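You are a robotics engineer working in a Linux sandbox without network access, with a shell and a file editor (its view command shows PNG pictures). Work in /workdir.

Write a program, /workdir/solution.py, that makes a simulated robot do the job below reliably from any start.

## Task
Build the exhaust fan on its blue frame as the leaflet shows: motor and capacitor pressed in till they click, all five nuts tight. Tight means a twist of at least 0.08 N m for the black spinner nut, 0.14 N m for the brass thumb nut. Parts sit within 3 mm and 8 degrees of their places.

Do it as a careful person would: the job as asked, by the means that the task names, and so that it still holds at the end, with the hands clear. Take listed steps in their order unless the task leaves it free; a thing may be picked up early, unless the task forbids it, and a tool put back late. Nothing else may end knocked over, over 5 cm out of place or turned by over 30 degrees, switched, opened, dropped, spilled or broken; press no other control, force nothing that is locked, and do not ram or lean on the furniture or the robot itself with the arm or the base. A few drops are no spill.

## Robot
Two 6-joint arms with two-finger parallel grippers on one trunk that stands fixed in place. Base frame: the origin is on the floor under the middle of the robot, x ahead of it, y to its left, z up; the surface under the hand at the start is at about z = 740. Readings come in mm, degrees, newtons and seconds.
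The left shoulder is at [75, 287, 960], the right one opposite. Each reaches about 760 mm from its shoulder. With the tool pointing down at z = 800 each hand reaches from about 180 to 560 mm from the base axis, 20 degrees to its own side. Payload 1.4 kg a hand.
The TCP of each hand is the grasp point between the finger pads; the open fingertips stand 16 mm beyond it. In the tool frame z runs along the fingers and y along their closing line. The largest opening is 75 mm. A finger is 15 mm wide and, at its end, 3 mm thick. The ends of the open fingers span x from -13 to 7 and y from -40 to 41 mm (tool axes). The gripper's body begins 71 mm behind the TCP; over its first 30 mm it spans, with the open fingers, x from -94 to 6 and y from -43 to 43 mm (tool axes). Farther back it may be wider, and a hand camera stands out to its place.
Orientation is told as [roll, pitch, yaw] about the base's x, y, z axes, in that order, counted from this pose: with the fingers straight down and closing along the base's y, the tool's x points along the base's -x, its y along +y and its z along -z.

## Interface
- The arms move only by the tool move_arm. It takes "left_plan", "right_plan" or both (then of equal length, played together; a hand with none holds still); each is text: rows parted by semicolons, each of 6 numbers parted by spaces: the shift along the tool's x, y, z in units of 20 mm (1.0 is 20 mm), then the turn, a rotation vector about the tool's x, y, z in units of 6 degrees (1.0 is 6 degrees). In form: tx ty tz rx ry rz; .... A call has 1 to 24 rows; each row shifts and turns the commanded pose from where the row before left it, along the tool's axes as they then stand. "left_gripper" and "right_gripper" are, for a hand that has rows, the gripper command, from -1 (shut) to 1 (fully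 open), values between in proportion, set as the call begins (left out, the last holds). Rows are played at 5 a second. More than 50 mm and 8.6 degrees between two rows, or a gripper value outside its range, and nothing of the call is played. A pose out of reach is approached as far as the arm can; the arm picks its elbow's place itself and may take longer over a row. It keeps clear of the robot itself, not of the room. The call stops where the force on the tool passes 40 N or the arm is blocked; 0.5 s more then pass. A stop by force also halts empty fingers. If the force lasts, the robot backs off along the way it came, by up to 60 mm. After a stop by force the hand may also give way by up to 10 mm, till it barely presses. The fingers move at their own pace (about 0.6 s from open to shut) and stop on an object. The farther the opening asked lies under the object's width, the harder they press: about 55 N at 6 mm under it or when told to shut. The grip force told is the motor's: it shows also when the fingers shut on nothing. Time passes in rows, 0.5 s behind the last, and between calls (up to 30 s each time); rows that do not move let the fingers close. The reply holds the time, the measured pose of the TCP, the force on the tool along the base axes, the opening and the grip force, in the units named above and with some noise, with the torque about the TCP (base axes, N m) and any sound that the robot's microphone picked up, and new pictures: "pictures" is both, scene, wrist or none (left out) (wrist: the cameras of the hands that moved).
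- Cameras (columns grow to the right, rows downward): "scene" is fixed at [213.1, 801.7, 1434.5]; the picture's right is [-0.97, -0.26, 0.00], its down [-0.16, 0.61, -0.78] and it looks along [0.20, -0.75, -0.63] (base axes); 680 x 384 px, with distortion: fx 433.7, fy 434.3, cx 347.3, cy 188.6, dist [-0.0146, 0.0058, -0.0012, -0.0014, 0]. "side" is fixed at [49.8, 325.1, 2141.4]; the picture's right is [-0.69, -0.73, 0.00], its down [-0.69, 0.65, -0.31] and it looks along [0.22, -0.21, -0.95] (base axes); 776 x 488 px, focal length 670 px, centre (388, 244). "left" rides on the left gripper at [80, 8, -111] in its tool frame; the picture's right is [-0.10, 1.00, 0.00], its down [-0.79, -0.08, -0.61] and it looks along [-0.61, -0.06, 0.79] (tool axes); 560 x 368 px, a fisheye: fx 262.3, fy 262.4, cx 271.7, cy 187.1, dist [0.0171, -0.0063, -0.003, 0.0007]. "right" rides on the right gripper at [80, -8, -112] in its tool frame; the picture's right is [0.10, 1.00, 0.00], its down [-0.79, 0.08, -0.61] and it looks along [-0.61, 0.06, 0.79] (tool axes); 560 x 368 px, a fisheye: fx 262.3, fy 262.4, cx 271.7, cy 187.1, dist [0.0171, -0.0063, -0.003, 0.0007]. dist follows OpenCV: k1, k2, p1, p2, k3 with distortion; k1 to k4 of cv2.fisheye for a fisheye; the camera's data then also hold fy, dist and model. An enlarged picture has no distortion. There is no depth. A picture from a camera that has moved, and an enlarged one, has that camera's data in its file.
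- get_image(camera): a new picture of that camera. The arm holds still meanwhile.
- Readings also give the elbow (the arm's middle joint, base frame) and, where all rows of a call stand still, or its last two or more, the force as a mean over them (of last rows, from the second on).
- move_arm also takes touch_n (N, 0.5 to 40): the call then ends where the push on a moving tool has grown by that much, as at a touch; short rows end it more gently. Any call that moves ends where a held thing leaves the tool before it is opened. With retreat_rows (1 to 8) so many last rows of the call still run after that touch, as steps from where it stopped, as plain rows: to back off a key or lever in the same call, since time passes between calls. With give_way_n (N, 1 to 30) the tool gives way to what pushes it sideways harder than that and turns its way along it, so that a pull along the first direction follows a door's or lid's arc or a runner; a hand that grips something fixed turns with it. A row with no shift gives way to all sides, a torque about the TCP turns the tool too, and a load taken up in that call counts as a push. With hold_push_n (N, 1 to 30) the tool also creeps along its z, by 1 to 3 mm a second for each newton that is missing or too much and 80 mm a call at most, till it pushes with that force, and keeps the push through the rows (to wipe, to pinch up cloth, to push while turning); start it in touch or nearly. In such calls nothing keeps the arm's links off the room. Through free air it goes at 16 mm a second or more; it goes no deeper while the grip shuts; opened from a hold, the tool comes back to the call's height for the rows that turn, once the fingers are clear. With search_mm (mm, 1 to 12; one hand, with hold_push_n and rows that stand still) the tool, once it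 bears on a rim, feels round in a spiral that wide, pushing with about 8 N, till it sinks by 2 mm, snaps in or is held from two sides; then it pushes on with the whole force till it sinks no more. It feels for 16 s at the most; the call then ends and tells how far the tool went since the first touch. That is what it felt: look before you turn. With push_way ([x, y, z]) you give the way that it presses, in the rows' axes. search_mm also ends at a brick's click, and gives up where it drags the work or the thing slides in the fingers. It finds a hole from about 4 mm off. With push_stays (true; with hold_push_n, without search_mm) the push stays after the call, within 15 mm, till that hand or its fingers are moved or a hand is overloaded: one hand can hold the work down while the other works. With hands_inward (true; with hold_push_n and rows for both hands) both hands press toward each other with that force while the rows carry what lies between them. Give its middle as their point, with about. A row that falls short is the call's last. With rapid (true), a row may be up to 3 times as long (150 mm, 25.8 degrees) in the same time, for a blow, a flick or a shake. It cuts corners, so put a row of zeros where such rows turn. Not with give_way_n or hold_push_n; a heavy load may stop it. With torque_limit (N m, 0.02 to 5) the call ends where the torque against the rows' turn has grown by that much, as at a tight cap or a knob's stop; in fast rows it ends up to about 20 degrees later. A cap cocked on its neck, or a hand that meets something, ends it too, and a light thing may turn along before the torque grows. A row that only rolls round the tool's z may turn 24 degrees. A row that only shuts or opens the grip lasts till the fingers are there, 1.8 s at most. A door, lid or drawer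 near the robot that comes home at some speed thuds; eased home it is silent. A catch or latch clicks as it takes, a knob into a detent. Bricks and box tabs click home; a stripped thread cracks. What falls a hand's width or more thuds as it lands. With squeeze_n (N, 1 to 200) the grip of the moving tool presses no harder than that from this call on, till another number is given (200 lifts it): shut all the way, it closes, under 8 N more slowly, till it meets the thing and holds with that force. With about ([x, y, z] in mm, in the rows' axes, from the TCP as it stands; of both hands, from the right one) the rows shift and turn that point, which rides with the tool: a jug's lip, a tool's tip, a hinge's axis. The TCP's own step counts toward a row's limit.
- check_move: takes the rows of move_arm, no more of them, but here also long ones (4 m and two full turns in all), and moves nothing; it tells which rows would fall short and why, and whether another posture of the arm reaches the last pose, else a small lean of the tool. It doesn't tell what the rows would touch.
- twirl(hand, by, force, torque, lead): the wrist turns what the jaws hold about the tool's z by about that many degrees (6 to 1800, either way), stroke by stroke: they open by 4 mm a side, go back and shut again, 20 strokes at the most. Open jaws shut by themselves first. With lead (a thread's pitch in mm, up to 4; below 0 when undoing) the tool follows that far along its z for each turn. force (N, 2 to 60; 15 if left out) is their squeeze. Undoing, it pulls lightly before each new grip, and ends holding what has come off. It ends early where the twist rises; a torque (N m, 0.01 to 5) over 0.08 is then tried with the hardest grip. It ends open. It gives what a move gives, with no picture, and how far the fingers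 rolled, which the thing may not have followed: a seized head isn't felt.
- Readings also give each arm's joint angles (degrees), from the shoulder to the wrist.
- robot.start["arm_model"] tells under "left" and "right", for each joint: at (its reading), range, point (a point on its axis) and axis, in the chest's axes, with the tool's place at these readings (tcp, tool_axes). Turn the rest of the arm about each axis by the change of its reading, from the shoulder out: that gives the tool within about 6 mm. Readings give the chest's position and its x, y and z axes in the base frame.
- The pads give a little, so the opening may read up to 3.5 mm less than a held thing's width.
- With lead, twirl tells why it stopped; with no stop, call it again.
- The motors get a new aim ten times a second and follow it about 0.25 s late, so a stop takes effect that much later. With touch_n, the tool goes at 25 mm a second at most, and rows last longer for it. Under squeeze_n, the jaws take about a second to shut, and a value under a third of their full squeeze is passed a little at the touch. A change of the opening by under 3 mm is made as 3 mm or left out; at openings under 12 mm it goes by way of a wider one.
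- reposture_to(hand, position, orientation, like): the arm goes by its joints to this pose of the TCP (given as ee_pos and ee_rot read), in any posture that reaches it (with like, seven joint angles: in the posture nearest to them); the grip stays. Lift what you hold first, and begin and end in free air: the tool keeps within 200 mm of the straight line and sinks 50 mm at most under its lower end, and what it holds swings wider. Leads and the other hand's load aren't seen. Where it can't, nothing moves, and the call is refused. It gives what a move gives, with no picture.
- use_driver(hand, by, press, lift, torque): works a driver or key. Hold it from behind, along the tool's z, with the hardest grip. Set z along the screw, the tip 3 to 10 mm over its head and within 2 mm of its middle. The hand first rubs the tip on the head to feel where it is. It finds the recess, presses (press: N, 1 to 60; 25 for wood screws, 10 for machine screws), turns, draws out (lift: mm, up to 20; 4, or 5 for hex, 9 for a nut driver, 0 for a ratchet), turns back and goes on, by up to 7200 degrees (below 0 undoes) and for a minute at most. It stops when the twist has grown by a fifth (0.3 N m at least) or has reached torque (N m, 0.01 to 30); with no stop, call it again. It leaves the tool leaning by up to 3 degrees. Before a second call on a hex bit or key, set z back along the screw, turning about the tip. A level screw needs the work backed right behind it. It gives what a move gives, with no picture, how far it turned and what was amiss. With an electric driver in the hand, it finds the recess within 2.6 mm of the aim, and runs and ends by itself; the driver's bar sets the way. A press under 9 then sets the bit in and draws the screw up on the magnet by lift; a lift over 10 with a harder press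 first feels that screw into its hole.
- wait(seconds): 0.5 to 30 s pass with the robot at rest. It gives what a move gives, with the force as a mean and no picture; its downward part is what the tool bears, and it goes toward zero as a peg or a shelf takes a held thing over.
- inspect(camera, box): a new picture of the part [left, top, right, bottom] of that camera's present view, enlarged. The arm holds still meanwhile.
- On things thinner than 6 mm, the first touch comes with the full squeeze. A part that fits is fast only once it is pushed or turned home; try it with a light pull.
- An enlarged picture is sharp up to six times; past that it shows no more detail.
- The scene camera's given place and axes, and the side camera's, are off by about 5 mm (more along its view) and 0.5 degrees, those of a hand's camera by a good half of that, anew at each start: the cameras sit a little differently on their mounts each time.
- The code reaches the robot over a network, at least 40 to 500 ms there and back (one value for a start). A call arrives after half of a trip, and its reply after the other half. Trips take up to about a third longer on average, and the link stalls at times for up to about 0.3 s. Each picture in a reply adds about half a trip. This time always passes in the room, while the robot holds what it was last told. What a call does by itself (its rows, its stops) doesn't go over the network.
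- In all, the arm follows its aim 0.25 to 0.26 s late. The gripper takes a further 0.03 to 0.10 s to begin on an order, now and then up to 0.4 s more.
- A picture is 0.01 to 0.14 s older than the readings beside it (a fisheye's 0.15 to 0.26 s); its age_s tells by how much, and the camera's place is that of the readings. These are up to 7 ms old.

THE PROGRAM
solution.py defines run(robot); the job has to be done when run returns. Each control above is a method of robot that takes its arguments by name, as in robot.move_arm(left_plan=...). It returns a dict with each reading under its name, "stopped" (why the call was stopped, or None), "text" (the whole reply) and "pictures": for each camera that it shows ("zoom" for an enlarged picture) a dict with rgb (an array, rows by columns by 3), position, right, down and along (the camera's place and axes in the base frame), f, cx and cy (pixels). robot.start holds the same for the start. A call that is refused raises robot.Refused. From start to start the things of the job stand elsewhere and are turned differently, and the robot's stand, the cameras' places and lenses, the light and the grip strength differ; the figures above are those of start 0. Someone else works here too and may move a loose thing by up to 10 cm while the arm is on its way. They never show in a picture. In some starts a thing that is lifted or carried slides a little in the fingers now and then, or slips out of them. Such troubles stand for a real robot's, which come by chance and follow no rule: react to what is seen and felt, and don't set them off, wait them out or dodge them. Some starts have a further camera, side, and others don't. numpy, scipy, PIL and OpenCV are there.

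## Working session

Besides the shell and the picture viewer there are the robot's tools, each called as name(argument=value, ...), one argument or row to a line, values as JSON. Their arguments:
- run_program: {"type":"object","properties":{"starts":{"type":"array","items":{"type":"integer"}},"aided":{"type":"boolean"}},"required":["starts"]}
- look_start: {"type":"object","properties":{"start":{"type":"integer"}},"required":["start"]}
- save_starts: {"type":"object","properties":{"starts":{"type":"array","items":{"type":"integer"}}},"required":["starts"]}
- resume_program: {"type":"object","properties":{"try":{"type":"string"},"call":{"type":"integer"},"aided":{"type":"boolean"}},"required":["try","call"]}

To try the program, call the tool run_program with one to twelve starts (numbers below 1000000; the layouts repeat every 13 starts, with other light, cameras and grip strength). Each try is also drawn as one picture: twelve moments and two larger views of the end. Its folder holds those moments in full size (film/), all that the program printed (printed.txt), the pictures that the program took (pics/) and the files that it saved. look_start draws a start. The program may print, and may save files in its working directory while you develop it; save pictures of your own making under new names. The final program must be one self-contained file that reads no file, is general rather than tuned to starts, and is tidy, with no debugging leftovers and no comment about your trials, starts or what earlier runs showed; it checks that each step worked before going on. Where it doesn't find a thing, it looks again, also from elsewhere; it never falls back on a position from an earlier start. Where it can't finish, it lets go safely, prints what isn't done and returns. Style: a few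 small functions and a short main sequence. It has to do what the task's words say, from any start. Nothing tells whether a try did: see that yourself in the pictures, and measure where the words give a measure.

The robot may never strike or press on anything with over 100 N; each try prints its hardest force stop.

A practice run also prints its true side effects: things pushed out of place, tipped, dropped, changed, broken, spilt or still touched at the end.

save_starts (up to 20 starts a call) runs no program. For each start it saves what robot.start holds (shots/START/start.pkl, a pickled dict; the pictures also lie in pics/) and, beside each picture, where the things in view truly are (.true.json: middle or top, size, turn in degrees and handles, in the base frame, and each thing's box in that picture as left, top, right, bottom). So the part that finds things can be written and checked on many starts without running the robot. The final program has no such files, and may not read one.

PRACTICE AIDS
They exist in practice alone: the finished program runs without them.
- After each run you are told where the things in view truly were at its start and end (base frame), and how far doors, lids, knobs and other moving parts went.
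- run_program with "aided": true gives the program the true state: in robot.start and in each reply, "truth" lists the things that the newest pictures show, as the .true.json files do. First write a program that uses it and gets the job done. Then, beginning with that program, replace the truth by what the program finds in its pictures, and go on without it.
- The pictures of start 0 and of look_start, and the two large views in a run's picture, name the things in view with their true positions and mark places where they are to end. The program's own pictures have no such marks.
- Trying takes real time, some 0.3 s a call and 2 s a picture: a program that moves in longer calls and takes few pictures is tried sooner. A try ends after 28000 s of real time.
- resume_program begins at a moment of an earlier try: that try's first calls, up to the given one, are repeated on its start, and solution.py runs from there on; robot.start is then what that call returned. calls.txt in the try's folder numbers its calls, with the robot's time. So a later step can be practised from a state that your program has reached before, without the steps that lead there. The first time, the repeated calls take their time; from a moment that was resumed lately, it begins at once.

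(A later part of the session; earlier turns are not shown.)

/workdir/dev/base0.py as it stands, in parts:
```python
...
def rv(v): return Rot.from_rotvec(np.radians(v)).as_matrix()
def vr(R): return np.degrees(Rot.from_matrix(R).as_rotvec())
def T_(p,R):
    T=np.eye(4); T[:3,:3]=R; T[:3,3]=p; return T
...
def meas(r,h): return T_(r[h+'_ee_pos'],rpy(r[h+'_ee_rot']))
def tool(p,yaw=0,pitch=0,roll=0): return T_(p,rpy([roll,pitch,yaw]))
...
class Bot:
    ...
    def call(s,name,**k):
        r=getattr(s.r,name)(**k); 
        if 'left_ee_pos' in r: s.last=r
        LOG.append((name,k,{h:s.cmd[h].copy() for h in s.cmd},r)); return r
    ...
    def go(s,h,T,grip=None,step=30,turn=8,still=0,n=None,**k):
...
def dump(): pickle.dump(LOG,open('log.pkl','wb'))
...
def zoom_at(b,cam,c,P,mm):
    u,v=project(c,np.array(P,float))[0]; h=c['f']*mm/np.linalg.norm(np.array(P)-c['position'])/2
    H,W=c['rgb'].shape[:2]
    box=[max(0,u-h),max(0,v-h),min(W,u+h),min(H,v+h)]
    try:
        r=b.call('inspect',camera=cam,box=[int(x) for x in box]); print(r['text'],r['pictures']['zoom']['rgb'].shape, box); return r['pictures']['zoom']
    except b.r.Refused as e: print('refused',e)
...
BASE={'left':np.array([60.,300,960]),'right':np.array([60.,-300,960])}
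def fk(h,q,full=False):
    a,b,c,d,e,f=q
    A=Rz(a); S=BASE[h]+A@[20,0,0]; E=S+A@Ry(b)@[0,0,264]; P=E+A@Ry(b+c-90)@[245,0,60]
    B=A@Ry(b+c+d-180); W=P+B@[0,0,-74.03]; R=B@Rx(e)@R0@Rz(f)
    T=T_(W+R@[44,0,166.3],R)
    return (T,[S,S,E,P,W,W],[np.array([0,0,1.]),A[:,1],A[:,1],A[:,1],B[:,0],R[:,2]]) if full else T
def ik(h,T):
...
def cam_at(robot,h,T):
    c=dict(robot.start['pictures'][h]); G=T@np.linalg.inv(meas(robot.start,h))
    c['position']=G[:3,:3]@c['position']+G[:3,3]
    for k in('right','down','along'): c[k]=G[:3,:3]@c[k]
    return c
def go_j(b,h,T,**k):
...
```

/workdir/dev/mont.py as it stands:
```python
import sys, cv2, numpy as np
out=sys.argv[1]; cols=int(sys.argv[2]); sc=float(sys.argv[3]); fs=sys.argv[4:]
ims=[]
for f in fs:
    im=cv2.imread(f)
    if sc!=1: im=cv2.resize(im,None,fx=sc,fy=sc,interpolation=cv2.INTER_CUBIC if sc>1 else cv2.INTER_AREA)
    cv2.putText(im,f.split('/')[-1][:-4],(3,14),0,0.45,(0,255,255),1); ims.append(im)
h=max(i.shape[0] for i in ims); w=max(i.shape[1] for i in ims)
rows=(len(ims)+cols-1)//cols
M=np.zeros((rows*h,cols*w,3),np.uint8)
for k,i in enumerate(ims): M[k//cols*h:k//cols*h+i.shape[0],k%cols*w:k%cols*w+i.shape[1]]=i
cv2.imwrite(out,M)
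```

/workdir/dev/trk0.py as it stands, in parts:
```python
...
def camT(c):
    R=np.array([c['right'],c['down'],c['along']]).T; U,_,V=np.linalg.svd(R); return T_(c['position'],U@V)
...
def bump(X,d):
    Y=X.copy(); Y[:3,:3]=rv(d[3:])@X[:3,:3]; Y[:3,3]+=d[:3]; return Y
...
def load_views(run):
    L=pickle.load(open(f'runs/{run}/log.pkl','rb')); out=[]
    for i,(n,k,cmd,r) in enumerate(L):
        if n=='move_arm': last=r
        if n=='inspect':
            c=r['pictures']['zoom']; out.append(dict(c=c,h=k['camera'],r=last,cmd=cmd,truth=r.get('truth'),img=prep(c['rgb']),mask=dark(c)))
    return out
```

```bash
cd /workdir; cat > dev/calfit.py <<'EOF'
import sys; sys.path.insert(0,'dev')
from trk0 import *
from scipy.optimize import least_squares
np.set_printoptions(precision=2,suppress=True,linewidth=200)
out=pickle.load(open('v/cal.pkl','rb'))
def torques(h,q):
    T,P,A=fk(h,q,True); g=np.array([0,0,-9.81e-3])
    hand=(T@[-40,0,-100,1])[:3]
    ms=[(1.5,(P[1]+P[2])/2,1),(1.0,(P[2]+P[3])/2,2),(.45,(P[3]+P[4])/2,3),(.4,(T@[-44,0,-150,1])[:3],4),(.6,hand,5)]
    return np.array([sum(np.cross(c-P[j],m*g)@A[j] for m,c,k in ms if k>=j) for j in range(6)])
def fit(F,D,use):
    h=D[0]['h']; Q=[ik(h,d['M']) for d in D]; TQ=[torques(h,q) for q in Q]; E=[ik(h,d['cmd'])-q for d,q in zip(D,Q)]
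    M0=np.mean([np.linalg.inv(d['M'])@d['C'] for d in D],0); U,_,V=np.linalg.svd(M0[:3,:3]); M0[:3,:3]=U@V
    def res(x,raw=False):
        o=[]
        for d,q,t,e in zip(D,Q,TQ,E):
            qq=q+x[:6]
            if 'g' in use: qq=qq+x[15:21]*t
            if 's' in use: qq=qq+x[21:27]*np.tanh(t/.05)
            if 'e' in use: qq=qq+x[27:33]*np.tanh(e/np.array([.1,.1,.1,.3,.2,.3]))
            if 'k' in use: qq=qq+x[33:39]*(q-np.mean(Q,0))/57
            T=fk(h,qq)
            if 'b' in use: T=T_(BASE[h]+x[39:42],rv([x[42],x[43],0]))@T_(-BASE[h],np.eye(3))@T
            C=bump(M0,x[6:12]); Ct=bump(F,np.r_[x[12:14],0,0,0,x[14]])@np.linalg.inv(d['X'])@np.linalg.inv(C)
            o.append(np.r_[Ct[:3,3]-T[:3,3],vr(Ct[:3,:3]@T[:3,:3].T)*(1 if raw else 3)])
        return np.array(o) if raw else np.r_[np.ravel(o),x[:12]*.05,x[12:15]*1,x[15:]*.1]
    x=least_squares(res,np.zeros(44)).x
    print(h,use.ljust(5),'rms',res(x,True).std(0),'off',x[:6],'cam',x[6:12],*[f'\n        {k} {x[a:b]}' for k,a,b in(('g',15,21),('s',21,27),('e',27,33),('k',33,39),('b',39,44)) if k in use and len(use)>2])
for run,(F,D) in out.items():
    for h in('left','right'):
        for use in sys.argv[1:]: fit(F,[d for d in D if d['h']==h],use)
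EOF
python3 dev/calfit.py - g gse gsekb
```

```text
left -     rms [1.01 1.11 1.52 0.24 0.16 0.23] off [0.19 0.35 0.38 0.97 0.99 3.4 ] cam [ 4.65 -8.36 -3.5  -0.05 -0.21 -3.7 ]
left g     rms [0.71 1.03 1.54 0.21 0.16 0.2 ] off [ 0.17  0.6  -0.24  0.92  0.96  0.7 ] cam [ 4.54 -2.23 -2.73 -0.04 -0.24 -1.03]
left gse   rms [0.61 0.87 1.52 0.19 0.16 0.15] off [0.12 0.51 0.02 0.9  0.97 1.03] cam [ 4.72 -2.95 -2.58 -0.04 -0.23 -1.38] 
        g [-0.   -0.01 -0.02  0.71 -4.15  0.03] 
        s [0.   0.13 0.   0.15 0.53 1.17] 
        e [ 0.09 -0.04  0.    0.    0.07 -0.11]
left gsekb rms [0.42 0.73 0.52 0.1  0.1  0.1 ] off [-0.   -0.22  1.61  1.45  0.27 -0.75] cam [ 4.39  0.79 -2.81 -0.03 -0.2   0.18] 
        g [-0.    0.08 -0.39  0.83 -1.04  0.05] 
        s [ 0.   -0.06  0.4   0.12  0.33  0.93] 
        e [ 0.05 -0.08  0.01 -0.05  0.05 -0.1 ] 
        k [-0.04 -0.31  0.02 -0.03  0.24  0.01] 
        b [ 6.73 -0.6  -3.89  0.43 -1.03]
right -     rms [0.76 0.8  0.67 0.15 0.18 0.18] off [-0.34  0.37  0.23  0.78 -0.21 -0.09] cam [2.74 2.27 2.8  0.02 0.17 1.03]
right g     rms [0.73 0.7  0.62 0.09 0.11 0.16] off [-0.35  0.19 -0.94  0.83 -0.19  0.09] cam [2.77 1.85 4.66 0.06 0.18 0.84]
right gse   rms [0.6  0.71 0.6  0.07 0.07 0.11] off [-0.34  0.23 -0.63  0.74 -0.16  0.66] cam [2.62 0.47 4.26 0.05 0.16 0.17] 
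        g [-0.    0.    0.15  0.49  0.45  0.05] 
        s [ 0.    0.06 -0.16  0.14  0.03  0.23] 
        e [-0.11 -0.02  0.01 -0.01 -0.05 -0.09]
right gsekb rms [0.46 0.48 0.24 0.06 0.07 0.07] off [-0.31  0.02  0.04  1.2   0.24  0.84] cam [2.33 0.5  2.45 0.02 0.13 0.19] 
        g [-0.    0.1  -0.02  0.17  1.49  0.03] 
        s [ 0.    0.01  0.01  0.14 -0.07  0.23] 
        e [-0.1  -0.05 -0.02 -0.03 -0.06 -0.09] 
        k [-0.69 -0.6  -0.08 -0.21 -0.52  0.01] 
        b [ 2.95  0.98 -3.79  0.19 -0.98]
left -     rms [0.9  0.91 0.64 0.11 0.15 0.17] off [-0.12  0.07  0.44 -0.93 -0.4   1.82] cam [-2.94 -1.7  -0.67  0.13 -0.05 -0.58]
left g     rms [0.76 0.94 0.61 0.1  0.11 0.16] off [-0.14 -0.45 -0.13 -0.84 -0.38  1.32] cam [-3.05 -0.61  0.61  0.11 -0.   -0.1 ]
left gse   rms [0.59 0.75 0.61 0.09 0.1  0.12] off [-0.13 -0.26 -0.05 -0.84 -0.36  1.14] cam [-2.95 -0.28  0.61  0.11  0.01  0.03] 
        g [ 0.    0.03  0.08  0.12 -0.98  0.02] 
        s [ 0.   -0.07 -0.01  0.15  0.23  0.4 ] 
        e [-0.15  0.    0.04 -0.01 -0.03 -0.04]
left gsekb rms [0.5  0.7  0.38 0.06 0.08 0.1 ] off [-0.2   0.21 -0.38 -0.12 -0.74  1.15] cam [-3.06 -0.19  0.64  0.14 -0.05 -0.03] 
        g [ 0.   -0.02  0.   -0.02 -3.4   0.03] 
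        s [ 0.    0.05 -0.09  0.16  0.17  0.66] 
        e [-0.13 -0.03  0.   -0.04 -0.03 -0.03] 
        k [-0.12  0.33 -0.09 -0.26 -1.24  0.05] 
        b [-1.66  2.27 -2.98  0.25 -0.25]
right -     rms [0.67 0.82 0.97 0.14 0.14 0.19] off [-0.47  0.1   0.94  1.16 -0.56 -1.06] cam [ 2.98  2.75 -2.09 -0.21  0.22  1.6 ]
right g     rms [0.67 0.77 0.88 0.1  0.14 0.19] off [-0.46  0.69 -1.29  1.25 -0.56 -0.4 ] cam [ 2.86  1.22 -1.45 -0.18  0.23  0.95]
right gse   rms [0.64 0.6  0.86 0.1  0.1  0.2 ] off [-0.44  0.74 -1.24  1.13 -0.56 -0.03] cam [ 2.91  0.32 -2.08 -0.2   0.22  0.6 ] 
        g [-0.   -0.06  0.39  0.07 -0.3   0.05] 
        s [ 0.    0.19 -0.31  0.17  0.04  0.18] 
        e [-0.12  0.    0.03  0.03 -0.01  0.  ]
right gsekb rms [0.42 0.36 0.3  0.06 0.06 0.08] off [-0.42 -0.39  1.35  1.22  0.29  0.09] cam [ 2.67  0.44 -2.56 -0.24  0.2   0.72] 
        g [ 0.    0.15 -0.17  0.43  4.19  0.02] 
        s [-0.   -0.1   0.34  0.11 -0.09  0.3 ] 
        e [-0.09 -0.03  0.01 -0.02 -0.09 -0.02] 
        k [-0.51 -1.05 -0.13 -0.01  0.77  0.02] 
        b [ 4.46  1.53 -2.28  0.01 -1.35]
left -     rms [1.73 1.56 1.74 0.2  0.2  0.2 ] off [ 1.55  0.83 -0.09  6.09  0.55 -3.73] cam [ 1.99 -3.95  1.13  0.    0.12 -1.21]
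left g     rms [1.42 2.09 1.22 0.28 0.33 0.18] off [ 1.55  2.04 -3.86  6.56  0.57 -7.15] cam [1.64 3.74 3.41 0.02 0.19 2.25]
left gse   rms [1.31 2.07 1.28 0.25 0.35 0.16] off [ 1.58  1.8  -3.11  6.5   0.53 -6.57] cam [ 1.9   2.5   3.3  -0.01  0.17  1.67] 
        g [-0.   -0.12  0.51  0.29 -1.31  0.04] 
        s [ 0.    0.45 -0.78  0.11  0.16  0.58] 
        e [-0.09  0.04  0.13  0.13 -0.16 -0.05]
left gsekb rms [1.06 0.72 0.39 0.14 0.12 0.14] off [ 0.42 -0.55  1.63  6.7  -0.03 -6.87] cam [ 2.17  2.55 -2.51  0.    0.06  1.84] 
        g [-0.    0.13 -0.34  0.97  1.05  0.04] 
        s [ 0.   -0.14  0.41 -0.08 -0.16  0.57] 
        e [-0.09 -0.01  0.1   0.08 -0.06 -0.04] 
        k [-0.41 -1.09 -0.21 -0.08 -0.85  0.06] 
        b [25.94  1.87 -7.56  0.38 -0.66]
right -     rms [1.08 1.14 1.45 0.18 0.16 0.28] off [ 0.27 -0.13  1.34 -1.94 -0.51  0.48] cam [ 6.27  6.78 -6.09  0.04 -0.24  3.82]
right g     rms [1.04 1.19 1.37 0.19 0.16 0.29] off [ 0.29 -1.2   0.69 -1.98 -0.54  0.38] cam [ 6.23  7.29 -4.94  0.06 -0.22  3.98]
right gse   rms [0.92 1.08 1.22 0.19 0.21 0.24] off [ 0.25 -1.03  0.89 -2.7  -0.53  2.62] cam [ 6.22  1.95 -5.45  0.08 -0.18  1.66] 
        g [-0.    0.08  0.12  0.06 -0.38  0.09] 
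        s [-0.   -0.26  0.22  0.65  0.29  0.51] 
        e [-0.04 -0.09 -0.05  0.08  0.18  0.15]
right gsekb rms [0.7  0.57 0.33 0.11 0.14 0.12] off [-0.12  1.94 -0.42 -0.96  0.56  2.  ] cam [ 5.36  4.4  -7.77  0.21  0.02  2.67] 
        g [-0.   -0.14  0.14 -0.43  6.41 -0.01] 
        s [ 0.    0.49 -0.11  0.05  0.18 -0.03] 
        e [-0.06 -0.07 -0.04 -0.    0.11  0.02] 
        k [-0.59  1.16 -0.22 -0.6   2.21 -0.  ] 
        b [-5.09 -4.05 -6.63  0.09 -1.72]
```

```bash
cd /workdir
sed -i 's/; print(r\[.text.\],r\[.pictures.\]\[.zoom.\]\[.rgb.\].shape, box)//' dev/base0.py
cat dev/base0.py > solution.py; cat >> solution.py <<'EOF'
def run(robot):
    b=Bot(robot)
    go_j(b,'right',tool([230,-330,980],0))
    go_j(b,'left',tool([400,-30,880],0)@T_([0,0,0],np.eye(3)))
    go_j(b,'left',tool([330,420,900],60))
    for h in ('left','right'):
      for g in (1,0.3,-0.4,-1):
        b.go(h,b.cmd[h],grip=g,still=5)
        b.call('inspect',camera=h,box=[180,120,380,320])
        if g!=1: b.call('inspect',camera=h,box=[215,120,335,240])
      b.go(h,b.cmd[h],grip=1,still=5)
    go_j(b,'right',tool([250,-220,960],80,0)@T_([0,0,0],rv([0,50,0])))
    for T in (tool([330,60,1000],0),tool([330,60,1000],-45),tool([330,60,1000],-90),tool([330,60,1000],-135)):
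        r=go_j(b,'left',T,still=2)
        zoom_at(b,'right',cam_at(robot,'right',meas(r,'right')),(T@[-10,0,-55,1])[:3],260)
    dump()
EOF
python3 - <<'EOF'
import sys; sys.path.insert(0,'dev')
from base0 import *
for T in (tool([250,-220,960],80,0)@T_([0,0,0],rv([0,50,0])),tool([250,-220,960],80,0)@T_([0,0,0],rv([0,-50,0]))): print(ik('right',T),T[:3,2],T[:3,:3]@[-.61,0,.79])
for y in(0,-45,-90,-135): print(ik('left',tool([330,60,1000],y)))
EOF
```

```text
[ 47.07009077  27.78583588 101.33368379  95.88855612 -24.60949504
 -22.60264998] [-0.13302222 -0.75440651 -0.64278761] [-0.03700003 -0.20983759 -0.97508932]
[ -5.81755624 -23.04452738 133.31107256  64.76592224  49.81849737
 -83.50959572] [ 0.13302222  0.75440651 -0.64278761] [ 0.17317508  0.9821247  -0.0405151 ]
[-37.39180833  28.96581084  63.51150892  87.52268025   0.
 -37.39180833]
[-41.99890783  31.83248343  59.09246166  89.07505491   0.
   3.00109217]
[-46.44759969  28.03920855  64.90963291  87.05115854   0.
  43.55240031]
[-48.61554472  20.21367421  76.12369891  83.66262688   0.
  86.38445528]
```

```bash
cd /workdir; sed -i 's/rv(\[0,50,0\])/rv([0,-50,0])/; s/330,60,1000/310,40,920/g; s/tool(\[250,-220,960\],80,0)/tool([290,-160,970],80,0)/; /400,-30,880/d' solution.py; tail -20 solution.py | head -5
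```

```text
    rows=list(rows)+[np.zeros(6)]*k.pop('still',0); b.cmd[h]=T.copy()
    while rows:
        r=b.call('move_arm',**{h+'_plan':';'.join(' '.join('%.5f'%x for x in r) for r in rows[:24])},**k); rows=rows[24:]
        if r['stopped']: print('STOPPED',r['stopped'])
    return r
```

run_program(
  starts=[0],
)

```text
start 0: the program ran to its end; ended at 48 s after 35 calls; force stops 0; side effects: none; picture: runs/007_start0/film.png
truly, at the start (base frame, mm): blue exhaust fan frame middle [466.0, 63.0, 791.0], turned -93.0 degrees; yellow shaft collar middle [451.0, -110.0, 746.0], turned -125.0 degrees; small red rotor middle [282.0, 52.0, 755.0], turned -121.0 degrees; cream duct ring middle [375.0, 307.0, 756.0], turned -96.0 degrees; small black guard middle [557.0, 255.0, 759.0], turned 178.0 degrees; long spacer middle [368.0, -85.0, 786.0], turned 90.0 degrees; long spacer middle [368.0, -135.0, 786.0], turned 90.0 degrees; long spacer middle [368.0, -185.0, 786.0], turned 90.0 degrees; long spacer middle [368.0, -235.0, 786.0], turned 90.0 degrees; small grey motor middle [569.0, -94.0, 762.0], turned -175.0 degrees; small round capacitor middle [447.0, -293.0, 750.0], turned -71.0 degrees; black spinner nut middle [346.0, -288.0, 749.0], turned -7.0 degrees; brass thumb nut middle [238.0, -323.0, 747.0], turned 77.0 degrees; brass thumb nut middle [490.0, -210.0, 747.0], turned 107.0 degrees; brass thumb nut middle [286.0, -319.0, 747.0], turned -39.0 degrees; brass thumb nut middle [213.0, -138.0, 747.0], turned -171.0 degrees
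truly, at the end (base frame, mm): blue exhaust fan frame middle [466.0, 63.0, 791.0], turned -93.0 degrees; yellow shaft collar middle [451.0, -110.0, 746.0], turned -125.0 degrees; small red rotor middle [282.0, 52.0, 755.0], turned -121.0 degrees; cream duct ring middle [375.0, 307.0, 756.0], turned -96.0 degrees; small black guard middle [557.0, 255.0, 759.0], turned 178.0 degrees; long spacer middle [368.0, -85.0, 786.0], turned 90.0 degrees; long spacer middle [368.0, -135.0, 786.0], turned 90.0 degrees; long spacer middle [368.0, -185.0, 786.0], turned 90.0 degrees; long spacer middle [368.0, -235.0, 786.0], turned 90.0 degrees; small grey motor middle [569.0, -94.0, 762.0], turned -175.0 degrees; small round capacitor middle [447.0, -293.0, 750.0], turned -71.0 degrees; black spinner nut middle [346.0, -288.0, 749.0], turned -7.0 degrees; brass thumb nut middle [238.0, -323.0, 747.0], turned 77.0 degrees; brass thumb nut middle [490.0, -210.0, 747.0], turned 107.0 degrees; brass thumb nut middle [286.0, -319.0, 747.0], turned -39.0 degrees; brass thumb nut middle [213.0, -138.0, 747.0], turned -171.0 degrees
left t 8.4 cmd [330. 420. 900.] err [-0.9  0.3  1.5] [0.  0.1 0.3] q [-28.5, 15.4, 0.0, 105.1, 59.6, 90.1, 31.8] F [1.5, 0.7, 1.1] w 74.9
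left t 10.6 cmd [330. 420. 900.] err [-0.6 -0.6  1.7] [0.1 0.2 0.1] q [-28.3, 15.5, 0.0, 105.0, 59.7, 90.2, 31.8] F [-4.8, -1.9, -0.3] w 49.0
left t 12.8 cmd [330. 420. 900.] err [-0.2 -0.4  1.9] [0.1 0.2 0.1] q [-28.3, 15.5, 0.0, 104.9, 59.7, 90.2, 31.8] F [-5.5, -2.1, -1.3] w 23.0
left t 15.1 cmd [330. 420. 900.] err [ 0.5 -0.3  1.4] [0.1 0.2 0.1] q [-28.3, 15.6, 0.0, 104.9, 59.6, 90.2, 31.8] F [-3.9, -1.1, -0.5] w 0.0
left t 18.1 cmd [330. 420. 900.] err [ 0.3 -0.2  1.5] [0.1 0.2 0.2] q [-28.3, 15.6, 0.0, 104.9, 59.7, 90.2, 31.8] F [0.2, -0.9, 0.2] w 74.2
right t 19.8 cmd [ 230. -330.  980.] err [-1.2  0.2  0.5] [ 0.   0.4 -0.6] q [-8.0, -12.1, 0.0, 115.4, 77.2, 90.0, -7.5] F [2.2, 0.5, -0.1] w 74.9
right t 21.9 cmd [ 230. -330.  980.] err [-0.9  0.6  0.5] [ 0.   0.4 -0.4] q [-7.9, -12.1, 0.0, 115.3, 77.2, 90.0, -7.5] F [1.3, 0.2, -1.0] w 49.0
right t 24.2 cmd [ 230. -330.  980.] err [-1.1  0.7  0.7] [ 0.   0.3 -0.4] q [-7.9, -12.2, 0.0, 115.4, 77.2, 90.0, -7.5] F [3.5, -0.6, 1.8] w 23.0
right t 26.5 cmd [ 230. -330.  980.] err [-1.2  1.   1.2] [ 0.   0.2 -0.4] q [-7.9, -12.4, 0.0, 115.4, 77.2, 90.0, -7.5] F [3.8, -0.1, 2.2] w 0.0
right t 29.4 cmd [ 230. -330.  980.] err [-1.5  0.8  1.2] [ 0.   0.3 -0.5] q [-7.9, -12.3, 0.0, 115.4, 77.2, 90.1, -7.5] F [0.4, -0.3, -0.5] w 74.9
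```

```bash
cd /workdir; P=$(ls -d runs/*|tail -1)/pics; F=($(ls $P/*zoom.png)); echo ${#F[@]}; python3 dev/mont.py v/m.png 4 0.7 ${F[@]:0:3} ${F[6]} ${F[@]:14:4}
```

```text
18
```

View /workdir/v/m.png

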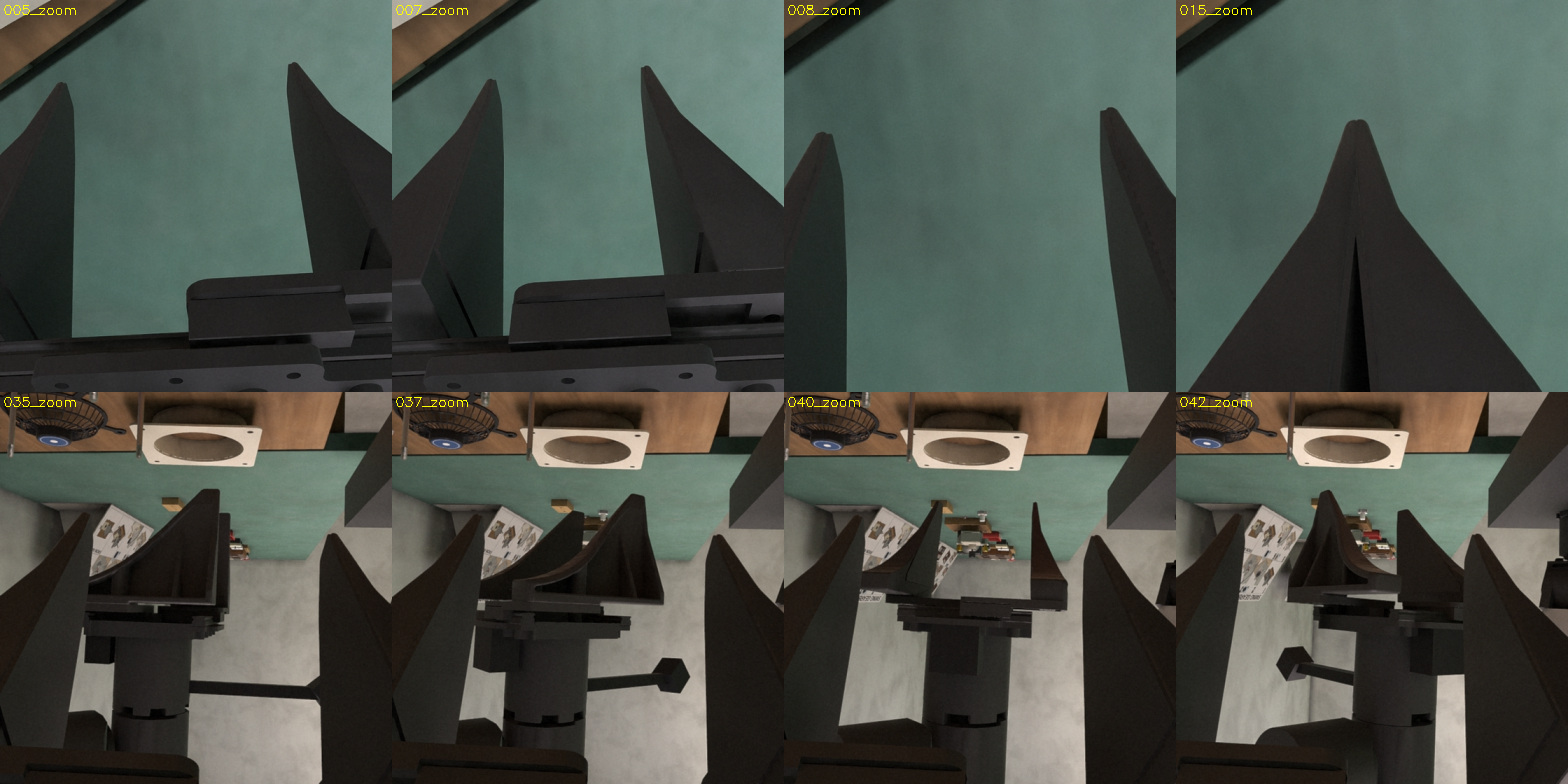

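```bash
cd /workdir; cat > /tmp/a.py <<'EOF'
import sys; sys.path.insert(0,'dev')
from trk0 import *
np.set_printoptions(precision=2,suppress=True,linewidth=200)
V=load_views('007_start0')
# left views: rays of silhouette in tool frame
def sil(v):
    c=v['c']; r=cv2.GaussianBlur(c['rgb'].astype(np.float32),(0,0),1); g=r[...,1]
    m=(g<62).astype(np.uint8); m=cv2.morphologyEx(m,cv2.MORPH_OPEN,np.ones((3,3)))
    cs=[k[:,0] for k in cv2.findContours(m,cv2.RETR_EXTERNAL,cv2.CHAIN_APPROX_NONE)[0] if len(k)>300 and k[:,0,1].max()>500]
    p=np.vstack(cs).astype(float); p=p[(p>2).all(1)&(p<557).all(1)]
    C=np.linalg.inv(meas(v['r'],'left'))@camT(c); d=np.c_[(p[:,0]-c['cx'])/c['f'],(p[:,1]-c['cy'])/c['f'],np.ones(len(p))]@C[:3,:3].T
    return d,C[:3,3],v['r']['left_width']
S=[sil(V[i]) for i in(0,1,3,5)]
# epipolar planes contain y axis: angle phi=atan2(dx,dz); slope=dy/hypot(dx,dz)
print('cam',S[0][1])
cam=np.array([83.2,8.5,-113.9])
for phi in list(np.arange(-31,-35,-.5))+list(np.arange(-35,-62,-2.)):
    rows=[]
    for d,o,w in S[:3]:
        a=np.degrees(np.arctan2(d[:,0],d[:,2])); s=np.sort((d[:,1]/np.hypot(d[:,0],d[:,2]))[abs(a-phi)<.06])
        if len(s)==0: continue
        g=np.split(s,np.where(np.diff(s)>.008)[0]+1); rows.append((w,[x.mean() for x in g]))
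    def pick(k):
        pts=[]
        for w,s in rows:
            s=np.array(s); L=s[s<-.055]; R=s[s>-.055]
            if k=='Li' and len(L): pts.append((-w/2,L[-1]))
            if k=='Ri' and len(R): pts.append((w/2,R[0]))
            if k=='Lo' and len(L)>1: pts.append((-w/2,L[0]))
            if k=='Ro' and len(R)>1: pts.append((w/2,R[-1]))
        return pts
    out=[]
    for a,b in(('Li','Ri'),('Lo','Ro')):
        A=[[s,1,1] for y,s in pick(a)]+[[s,1,-1] for y,s in pick(b)]; B=[y for y,s in pick(a)+pick(b)]
        if len(pick(a))>=1 and len(pick(b))>=1 and len(B)>3:
            x=np.linalg.lstsq(np.array(A),np.array(B),rcond=None)[0]
            out.append('x %6.1f z %6.1f thick %5.1f camy %5.1f res %.2f'%(cam[0]+x[0]*np.sin(np.radians(phi)),cam[2]+x[0]*np.cos(np.radians(phi)),x[2],x[1],np.abs(A@x-B).max()))
    print(phi,' | '.join(out))
for d,o,w in S: print(np.degrees(np.arctan2(d[:,0],d[:,2])).max())
EOF
python3 /tmp/a.py
```

```text
cam [  79.29    6.2  -111.49]
-31.0 x    4.0 z   18.0 thick   1.1 camy   8.3 res 0.19 | x    7.1 z   12.7 thick   2.4 camy   8.0 res 0.05
-31.5 x    3.2 z   16.6 thick   0.5 camy   8.2 res 0.20 | x    6.8 z   10.8 thick   3.0 camy   8.1 res 0.08
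-32.0 x    1.4 z   17.0 thick   0.6 camy   8.1 res 0.19 | x    6.8 z    8.4 thick   3.4 camy   8.0 res 0.08
-32.5 x   -0.1 z   16.8 thick   0.6 camy   8.2 res 0.15 | x    7.0 z    5.8 thick   3.8 camy   8.1 res 0.09
-33.0 x   -1.9 z   17.2 thick   0.7 camy   8.2 res 0.14 | x    6.6 z    4.0 thick   4.3 camy   8.1 res 0.08
-33.5 x   -3.0 z   16.4 thick   0.5 camy   8.1 res 0.17 | x    7.0 z    1.3 thick   4.6 camy   8.0 res 0.14
-34.0 x   -4.9 z   16.8 thick   0.6 camy   8.2 res 0.15 | x    7.0 z   -0.9 thick   5.0 camy   8.1 res 0.04
-34.5 x   -5.6 z   15.3 thick   0.5 camy   8.1 res 0.10 | x    6.8 z   -2.8 thick   5.4 camy   8.1 res 0.05
-35.0 x   -6.7 z   14.5 thick   0.5 camy   8.1 res 0.11 | x    6.8 z   -4.8 thick   5.8 camy   8.1 res 0.10
-37.0 x  -10.1 z   10.0 thick   0.4 camy   8.1 res 0.14 | x    6.4 z  -12.0 thick   7.5 camy   8.1 res 0.07
-39.0 x  -14.0 z    6.1 thick   0.5 camy   8.1 res 0.05 | x    7.0 z  -19.8 thick  10.1 camy   8.1 res 0.11
-41.0 x  -17.4 z    1.8 thick   0.3 camy   8.1 res 0.12 | x    6.7 z  -25.9 thick  12.9 camy   8.1 res 0.10
-43.0 x  -21.6 z   -1.5 thick   0.7 camy   8.2 res 0.12 | x    6.2 z  -31.4 thick  15.6 camy   8.2 res 0.02
-45.0 x  -24.4 z   -6.3 thick   0.8 camy   8.1 res 0.08 | x    7.5 z  -38.2 thick  17.4 camy   8.1 res 0.01
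-47.0 x  -28.7 z   -9.6 thick   1.2 camy   8.1 res 0.07
-49.0 x  -32.0 z  -13.8 thick   1.4 camy   8.1 res 0.03
-51.0 x  -35.8 z  -17.5 thick   1.6 camy   8.1 res 0.09
-53.0 x  -38.3 z  -22.4 thick   1.6 camy   8.0 res 0.03
-55.0 x  -42.7 z  -25.7 thick   2.0 camy   8.1 res 0.04
-57.0 x  138.4 z -149.7 thick -39.2 camy  -6.3 res 12.38
-59.0 x  141.0 z -148.6 thick -36.2 camy  -4.2 res 2.17
-61.0 x  147.5 z -149.5 thick -40.8 camy  -0.4 res 6.39
-30.74220309951149
-30.728114239431463
-30.793978843940646
-30.768780758724443
```

```bash
cd /workdir
cat > /tmp/a.py <<'EOF'
import sys; sys.path.insert(0,'dev')
from trk0 import *
np.set_printoptions(precision=2,suppress=True,linewidth=200)
def J(h,q):
    T,P,A=fk(h,q,True); return np.array([np.r_[np.cross(a,T[:3,3]-p)/1000,a] for p,a in zip(P,A)]).T
for run in('003_start0','006_start0','006_start1','006_start10'):
  for h in('left','right'):
    E=[];TQ=[]
    for n,k,cmd,r in pickle.load(open(f'runs/{run}/log.pkl','rb')):
        if n=='move_arm' and h+'_plan' in k and k[h+'_plan'].endswith('0.00000 0.00000 0.00000 0.00000') or (run[2]=='3' and n=='move_arm' and h+'_plan' in k):
            q=ik(h,meas(r,h)); E.append(ik(h,cmd[h])-q); TQ.append(-J(h,q).T@np.r_[r[h+'_ft_force'],r[h+'_wrist_torque']])
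    if len(E)<5: continue
    E=np.array(E);TQ=np.array(TQ)
    print(run,h,len(E),'kp',np.array([np.polyfit(np.radians(E[:,j]),TQ[:,j],1)[0] for j in range(6)]),'corr',np.array([np.corrcoef(E[:,j],TQ[:,j])[0,1] for j in range(6)]))
    print('    lag p10',np.percentile(E,10,0),'p90',np.percentile(E,90,0),' tq p10',np.percentile(TQ,10,0),'p90',np.percentile(TQ,90,0))
EOF
python3 /tmp/a.py
```

```text
003_start0 left 47 kp [  75.83 -196.29  196.21 -272.49   15.98    7.76] corr [ 0.5  -0.76  0.38 -0.84  0.29  0.83]
    lag p10 [-0.12 -0.48  0.02 -0.71 -0.31 -0.31] p90 [ 0.17  0.16  0.69  0.25 -0.28  0.76]  tq p10 [-0.39 -1.63 -3.08 -2.75 -0.23 -0.09] p90 [0.35 1.1  2.81 2.81 0.1  0.1 ]
006_start0 left 22 kp [  6.26 -78.59  -8.72 -60.38   8.36   6.01] corr [ 0.03 -0.61 -0.05 -0.35  0.44  0.18]
    lag p10 [-0.1  -0.3  -0.52 -0.82 -0.62 -0.6 ] p90 [0.29 0.38 0.35 0.64 0.76 0.6 ]  tq p10 [-0.96 -1.05 -2.84 -2.18 -0.17 -0.4 ] p90 [0.86 0.7  2.7  2.02 0.18 0.36]
006_start0 right 24 kp [-15.22 -42.9   -4.44 -65.68   6.73  11.1 ] corr [-0.07 -0.27 -0.01 -0.34  0.45  0.45]
    lag p10 [-0.08 -0.51 -0.14 -0.94 -0.6  -0.75] p90 [0.16 0.22 0.7  0.32 0.51 0.65]  tq p10 [-0.64 -1.13 -2.91 -2.42 -0.12 -0.33] p90 [0.45 0.67 2.37 1.84 0.2  0.34]
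006_start1 left 22 kp [ 78.39 -85.34 134.38 -90.65   6.47  -0.71] corr [ 0.3  -0.42  0.31 -0.57  0.42 -0.03]
    lag p10 [-0.09 -0.42 -0.34 -0.51 -0.67 -0.63] p90 [0.14 0.16 0.29 0.81 0.67 0.75]  tq p10 [-0.94 -0.93 -2.7  -1.91 -0.19 -0.21] p90 [0.42 0.89 2.29 1.66 0.21 0.31]
006_start1 right 22 kp [-56.16 -86.2  -50.96 -30.31   6.63   6.27] corr [-0.22 -0.47 -0.11 -0.14  0.44  0.2 ]
    lag p10 [-0.15 -0.49 -0.14 -0.8  -0.61 -0.71] p90 [0.16 0.23 0.46 0.34 0.64 0.49]  tq p10 [-0.54 -1.26 -3.09 -2.38 -0.16 -0.31] p90 [0.56 0.72 2.39 1.85 0.13 0.48]
006_start10 left 22 kp [ 13.15 -49.53 176.64 -58.18   6.66   4.66] corr [ 0.05 -0.39  0.5  -0.42  0.41  0.25]
    lag p10 [-0.11 -0.37 -0.45 -0.57 -0.62 -0.85] p90 [0.18 0.33 0.23 0.73 0.75 0.58]  tq p10 [-0.84 -0.88 -2.58 -1.76 -0.19 -0.16] p90 [0.48 0.63 2.15 1.54 0.2  0.35]
006_start10 right 23 kp [ 16.62 -25.6  -16.51  46.55   8.81  -0.57] corr [ 0.05 -0.15 -0.05  0.3   0.4  -0.02]
    lag p10 [-0.1  -0.49 -0.56 -0.73 -0.51 -0.6 ] p90 [0.07 0.3  0.41 1.06 0.58 0.68]  tq p10 [-0.6  -1.73 -3.45 -2.94 -0.23 -0.32] p90 [0.6  1.05 2.55 2.32 0.27 0.29]
```

```bash
cd /workdir; cat dev/base0.py > solution.py; cat >> solution.py <<'EOF'
np.set_printoptions(precision=2,suppress=True,linewidth=200)
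def play(b,h,qs,**k):
    rows=[]
    for q in qs:
        B=fk(h,q); D=np.linalg.inv(b.cmd[h])@B; rows.append(np.r_[D[:3,3]/20,vr(D[:3,:3])/6]); b.cmd[h]=B
    return b.call('move_arm',**{h+'_plan':';'.join(' '.join('%.6f'%x for x in r) for r in rows)},**k)
def run(robot):
    b=Bot(robot); h='left'; rng=np.random.default_rng(1); out=open('out.txt','w')
    go_j(b,'right',tool([230,-330,980],0))
    T0=tool([400,150,880],-20,-10); q0=ik(h,T0); go_j(b,h,T0)
    for j in range(6):
        s=[.1,.15,.2,.3,.2,.25][j]; rec=[]
        for k in list(range(1,9))+list(range(7,-9,-1)):
            q=q0.copy(); q[j]+=k*s; r=play(b,h,[q]); rec.append(ik(h,meas(r,h))-q0)
        rec=np.array(rec); print('joint',j,'step',s,file=out); print(rec[:,j],'others std',rec.std(0),file=out)
        play(b,h,[q0])
    d=np.array([.12,.3,.3,.65,.55,.6])
    for mode in('play','wind','cart'):
        E=[]
        for n in range(10):
            T=T0.copy(); T[:3,3]+=rng.uniform(-3,3,3); qt=ik(h,T); row=[]
            if mode=='wind': bias=np.zeros(6)
            for it in range(4):
                M=meas(b.last,h); q=ik(h,M); qc=ik(h,b.cmd[h]); dq=qt-q
                if mode=='play':
                    mv=abs(dq)>np.array([.03,.04,.04,.08,.08,.2])
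                    qn=np.where(mv,np.where(np.sign(dq)*(qc-q)>d*.8,qc+dq,qt+d*np.sign(dq)),qc); r=play(b,h,[qn,qn])
                elif mode=='wind':
                    if it: bias+=dq
                    u=np.array([1,1,1,-1,1,1]); qn=qt+bias+u*d; r=play(b,h,[qn-3*d*u,qn-3*d*u,qn-2*d*u,qn-d*u,qn,qn])
                else:
                    C=b.cmd[h].copy(); C[:3,3]+=T[:3,3]-M[:3,3]; r=play(b,h,[ik(h,C)]*2)
                e=meas(r,h)[:3,3]-T[:3,3]; row+=[np.hypot(*e[:2]),abs(e[2])]
            E.append(row)
        E=np.array(E); print(mode,'xy mean',E[:,::2].mean(0),'max',E[:,::2].max(0),'z mean',E[:,1::2].mean(0),file=out)
    # press on table
    T=tool([400,190,790],-20,0); go_j(b,h,T,left_gripper=-1)
    for z in range(770,725,-4):
        T[2,3]=z; r=play(b,h,[ik(h,T)]*4); M=meas(r,h)
        print(z,M[:3,3],ik(h,T)-ik(h,M),r[h+'_ft_force'],r['stopped'],file=out)
        if r['stopped']: break
    go_j(b,h,T0)
    out.close()
EOF
```

```text
(no output)
```

run_program(
  starts=[0],
)

```text
start 0: the program ran to its end; ended at 296 s after 286 calls; force stops 0; side effects: none; picture: runs/008_start0/film.png
truly, at the start (base frame, mm): blue exhaust fan frame middle [466.0, 63.0, 791.0], turned -93.0 degrees; yellow shaft collar middle [451.0, -110.0, 746.0], turned -125.0 degrees; small red rotor middle [282.0, 52.0, 755.0], turned -121.0 degrees; cream duct ring middle [375.0, 307.0, 756.0], turned -96.0 degrees; small black guard middle [557.0, 255.0, 759.0], turned 178.0 degrees; long spacer middle [368.0, -85.0, 786.0], turned 90.0 degrees; long spacer middle [368.0, -135.0, 786.0], turned 90.0 degrees; long spacer middle [368.0, -185.0, 786.0], turned 90.0 degrees; long spacer middle [368.0, -235.0, 786.0], turned 90.0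 degrees; small grey motor middle [569.0, -94.0, 762.0], turned -175.0 degrees; small round capacitor middle [447.0, -293.0, 750.0], turned -71.0 degrees; black spinner nut middle [346.0, -288.0, 749.0], turned -7.0 degrees; brass thumb nut middle [238.0, -323.0, 747.0], turned 77.0 degrees; brass thumb nut middle [490.0, -210.0, 747.0], turned 107.0 degrees; brass thumb nut middle [286.0, -319.0, 747.0], turned -39.0 degrees; brass thumb nut middle [213.0, -138.0, 747.0], turned -171.0 degrees
truly, at the end (base frame, mm): blue exhaust fan frame middle [466.0, 63.0, 791.0], turned -93.0 degrees; yellow shaft collar middle [451.0, -110.0, 746.0], turned -125.0 degrees; small red rotor middle [282.0, 52.0, 755.0], turned -121.0 degrees; cream duct ring middle [375.0, 307.0, 756.0], turned -96.0 degrees; small black guard middle [557.0, 255.0, 759.0], turned 178.0 degrees; long spacer middle [368.0, -85.0, 786.0], turned 90.0 degrees; long spacer middle [368.0, -135.0, 786.0], turned 90.0 degrees; long spacer middle [368.0, -185.0, 786.0], turned 90.0 degrees; long spacer middle [368.0, -235.0, 786.0], turned 90.0 degrees; small grey motor middle [569.0, -94.0, 762.0], turned -175.0 degrees; small round capacitor middle [447.0, -293.0, 750.0], turned -71.0 degrees; black spinner nut middle [346.0, -288.0, 749.0], turned -7.0 degrees; brass thumb nut middle [238.0, -323.0, 747.0], turned 77.0 degrees; brass thumb nut middle [490.0, -210.0, 747.0], turned 107.0 degrees; brass thumb nut middle [286.0, -319.0, 747.0], turned -39.0 degrees; brass thumb nut middle [213.0, -138.0, 747.0], turned -171.0 degrees
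```

```bash
cd /workdir; cat $(ls -d runs/*|tail -1)/out.txt
```

```text
joint 0 step 0.1
[ 0.05  0.04  0.08  0.22  0.32  0.32  0.37  0.53  0.45  0.45  0.37  0.27  0.27  0.24  0.13  0.02  0.02 -0.18 -0.25 -0.33 -0.4  -0.5  -0.65 -0.82] others std [0.36 0.06 0.3  0.31 0.04 0.04]
joint 1 step 0.15
[-0.08 -0.08  0.01  0.04  0.6   0.61  0.58  0.79  0.9   0.82  0.79  0.77  0.84  0.77  0.8   0.58  0.4   0.33 -0.34 -0.36 -0.39 -0.31 -0.43 -0.54] others std [0.08 0.49 0.36 0.11 0.04 0.05]
joint 2 step 0.2
[ 0.34  0.52  0.36  0.76  0.77  0.93  0.93  1.62  1.27  0.85  0.82  0.48  0.35  0.02 -0.08 -0.51 -0.49 -0.56 -0.95 -0.98 -1.12 -1.21 -1.25 -1.51] others std [0.09 0.12 0.88 0.05 0.05 0.05]
joint 3 step 0.3
[-0.04  0.04  0.05  0.43  1.    0.89  1.36  1.64  1.94  1.79  1.78  1.41  1.22  1.09  1.06  0.8   0.61  0.02 -0.16 -0.52 -0.61 -0.87 -1.58 -2.14] others std [0.06 0.06 0.24 1.06 0.04 0.03]
joint 4 step 0.2
[ 0.04  0.14  0.15  0.14  0.45  0.43  1.15  1.14  1.14  1.12  1.12  1.03  1.02  0.73  0.63  0.54  0.22 -0.08 -0.07 -0.36 -0.47 -0.77 -0.86 -1.08] others std [0.06 0.03 0.13 0.11 0.67 0.04]
joint 5 step 0.25
[-0.05 -0.02  0.07  0.67  0.79  0.79  1.39  1.39  1.39  1.32  1.32  1.25  1.25  0.87  0.78  0.39  0.32  0.32 -0.18 -0.14 -0.75 -0.83 -1.32 -1.32] others std [0.05 0.03 0.15 0.05 0.06 0.83]
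play xy mean [1.93 1.15 1.02 1.7 ] max [3.55 2.14 1.77 3.66] z mean [1.06 0.84 0.73 0.76]
wind xy mean [1.07 1.05 0.76 0.64] max [1.72 2.1  1.3  1.14] z mean [0.82 0.69 0.34 0.5 ]
cart xy mean [1.43 0.65 0.77 0.6 ] max [3.37 1.01 1.87 0.99] z mean [1.33 0.98 0.56 0.31]
770 [400.6 188.6 774. ] [ 0.37  0.33  0.5  -0.82 -0.6   0.77] [-0.6, 0.7, 2.9] None
766 [400.5 189.3 769.9] [ 0.28  0.38  0.38 -0.75 -0.6   0.68] [-1.0, 0.5, 3.4] None
762 [400.9 188.8 765.6] [ 0.33  0.26  0.53 -0.77 -0.6   0.73] [-0.7, -0.4, 2.7] None
758 [400.8 189.6 762.7] [ 0.22  0.47  0.44 -0.9  -0.6   0.62] [-1.5, -0.2, 2.2] None
754 [400.1 189.  758. ] [ 0.34  0.47  0.25 -0.7  -0.6   0.74] [-1.4, -0.5, 2.8] None
750 [399.7 189.9 754.8] [ 0.19  0.54  0.31 -1.04 -0.5   0.59] [0.6, -0.6, 6.5] None
746 [399.3 189.5 753.8] [ 0.26  1.    0.3  -1.48 -0.5   0.66] [-1.2, 0.4, 12.2] None
742 [399.2 189.2 752.9] [ 0.32  1.1   0.9  -2.59 -0.51  0.62] [-1.6, 0.7, 20.2] None
738 [398.  190.  751.9] [ 0.26  1.52  0.89 -3.3  -0.52  0.66] [0.6, 0.3, 26.8] None
734 [395.7 190.5 749.3] [ 0.3   1.64  0.92 -4.05 -0.53  0.7 ] [-0.7, -0.8, 29.7] None
730 [394.6 191.2 747.3] [ 0.26  1.91  0.9  -4.61 -0.54  0.66] [-0.5, -1.3, 31.6] None
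726 [394.3 191.4 746.6] [ 0.25  2.38  0.94 -5.21 -0.54  0.65] [0.0, 0.0, 38.4] None
```

```bash
cd /workdir
cat > /tmp/a.py <<'EOF'
import sys; sys.path.insert(0,'dev')
from trk0 import *
np.set_printoptions(precision=2,suppress=True,linewidth=200)
out=pickle.load(open('v/cal.pkl','rb'))
for run,(F,D) in out.items():
  for h in('left','right'):
    A=np.array([np.r_[(np.linalg.inv(d['M'])@d['C'])[:3,3],vr((np.linalg.inv(d['M'])@d['C'])[:3,:3])] for d in D if d['h']==h]); print(run,h,A.mean(0),A.std(0))
L=pickle.load(open('runs/007_start0/log.pkl','rb'))
for n,k,c,r in L[:12]:
    if n=='inspect': print(r['pictures']['zoom']['position'],list(r)[:12] if k['box'][0]==215 else '')
    else: print('   ',r['left_ee_pos'],r['left_ee_rot'],r['left_width'])
EOF
python3 /tmp/a.py
```

```text
006_start0 left [  79.39    7.94 -110.99  -28.46  -31.33   91.74] [0.62 1.23 0.3  0.08 0.06 0.04]
006_start0 right [  80.32   -7.54 -111.96  -30.59  -27.67   81.09] [0.39 0.37 0.18 0.07 0.05 0.04]
006_start1 left [  80.6     7.13 -111.83  -28.45  -31.33   91.68] [1.56 1.21 0.57 0.07 0.09 0.11]
006_start1 right [  79.46   -7.75 -111.8   -30.57  -27.73   81.03] [0.43 0.75 0.33 0.05 0.04 0.03]
006_start10 left [  79.35    7.73 -111.1   -28.46  -31.34   91.69] [0.58 1.22 0.36 0.08 0.04 0.05]
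006_start10 right [  79.7    -7.41 -111.23  -30.59  -27.65   81.03] [0.49 0.35 0.3  0.07 0.09 0.06]
    [261.7, 85.6, 1019.0] [-0.2, -0.6, -0.5] 74.9
    [327.7, 419.6, 902.0] [0.5, 0.3, 60.4] 74.9
    [329.1, 420.3, 901.5] [0.1, 0.0, 60.3] 74.9
[ 284.6  354.4 1013. ] 
    [329.4, 419.4, 901.7] [0.2, 0.0, 60.1] 49.0
[ 284.7  353.5 1013.1] 
[ 284.7  353.5 1013.1] ['stopped', 'text', '4.49 times; it has an f, cx and cy of its own', 'pictures']
    [329.8, 419.6, 901.9] [0.2, 0.0, 60.1] 23.0
[ 285.1  353.7 1013.2] 
[ 285.1  353.7 1013.2] ['stopped', 'text', '4.49 times; it has an f, cx and cy of its own', 'pictures']
    [330.5, 419.7, 901.4] [0.2, 0.0, 60.1] 0.0
[ 285.7  354.  1012.9] 
```

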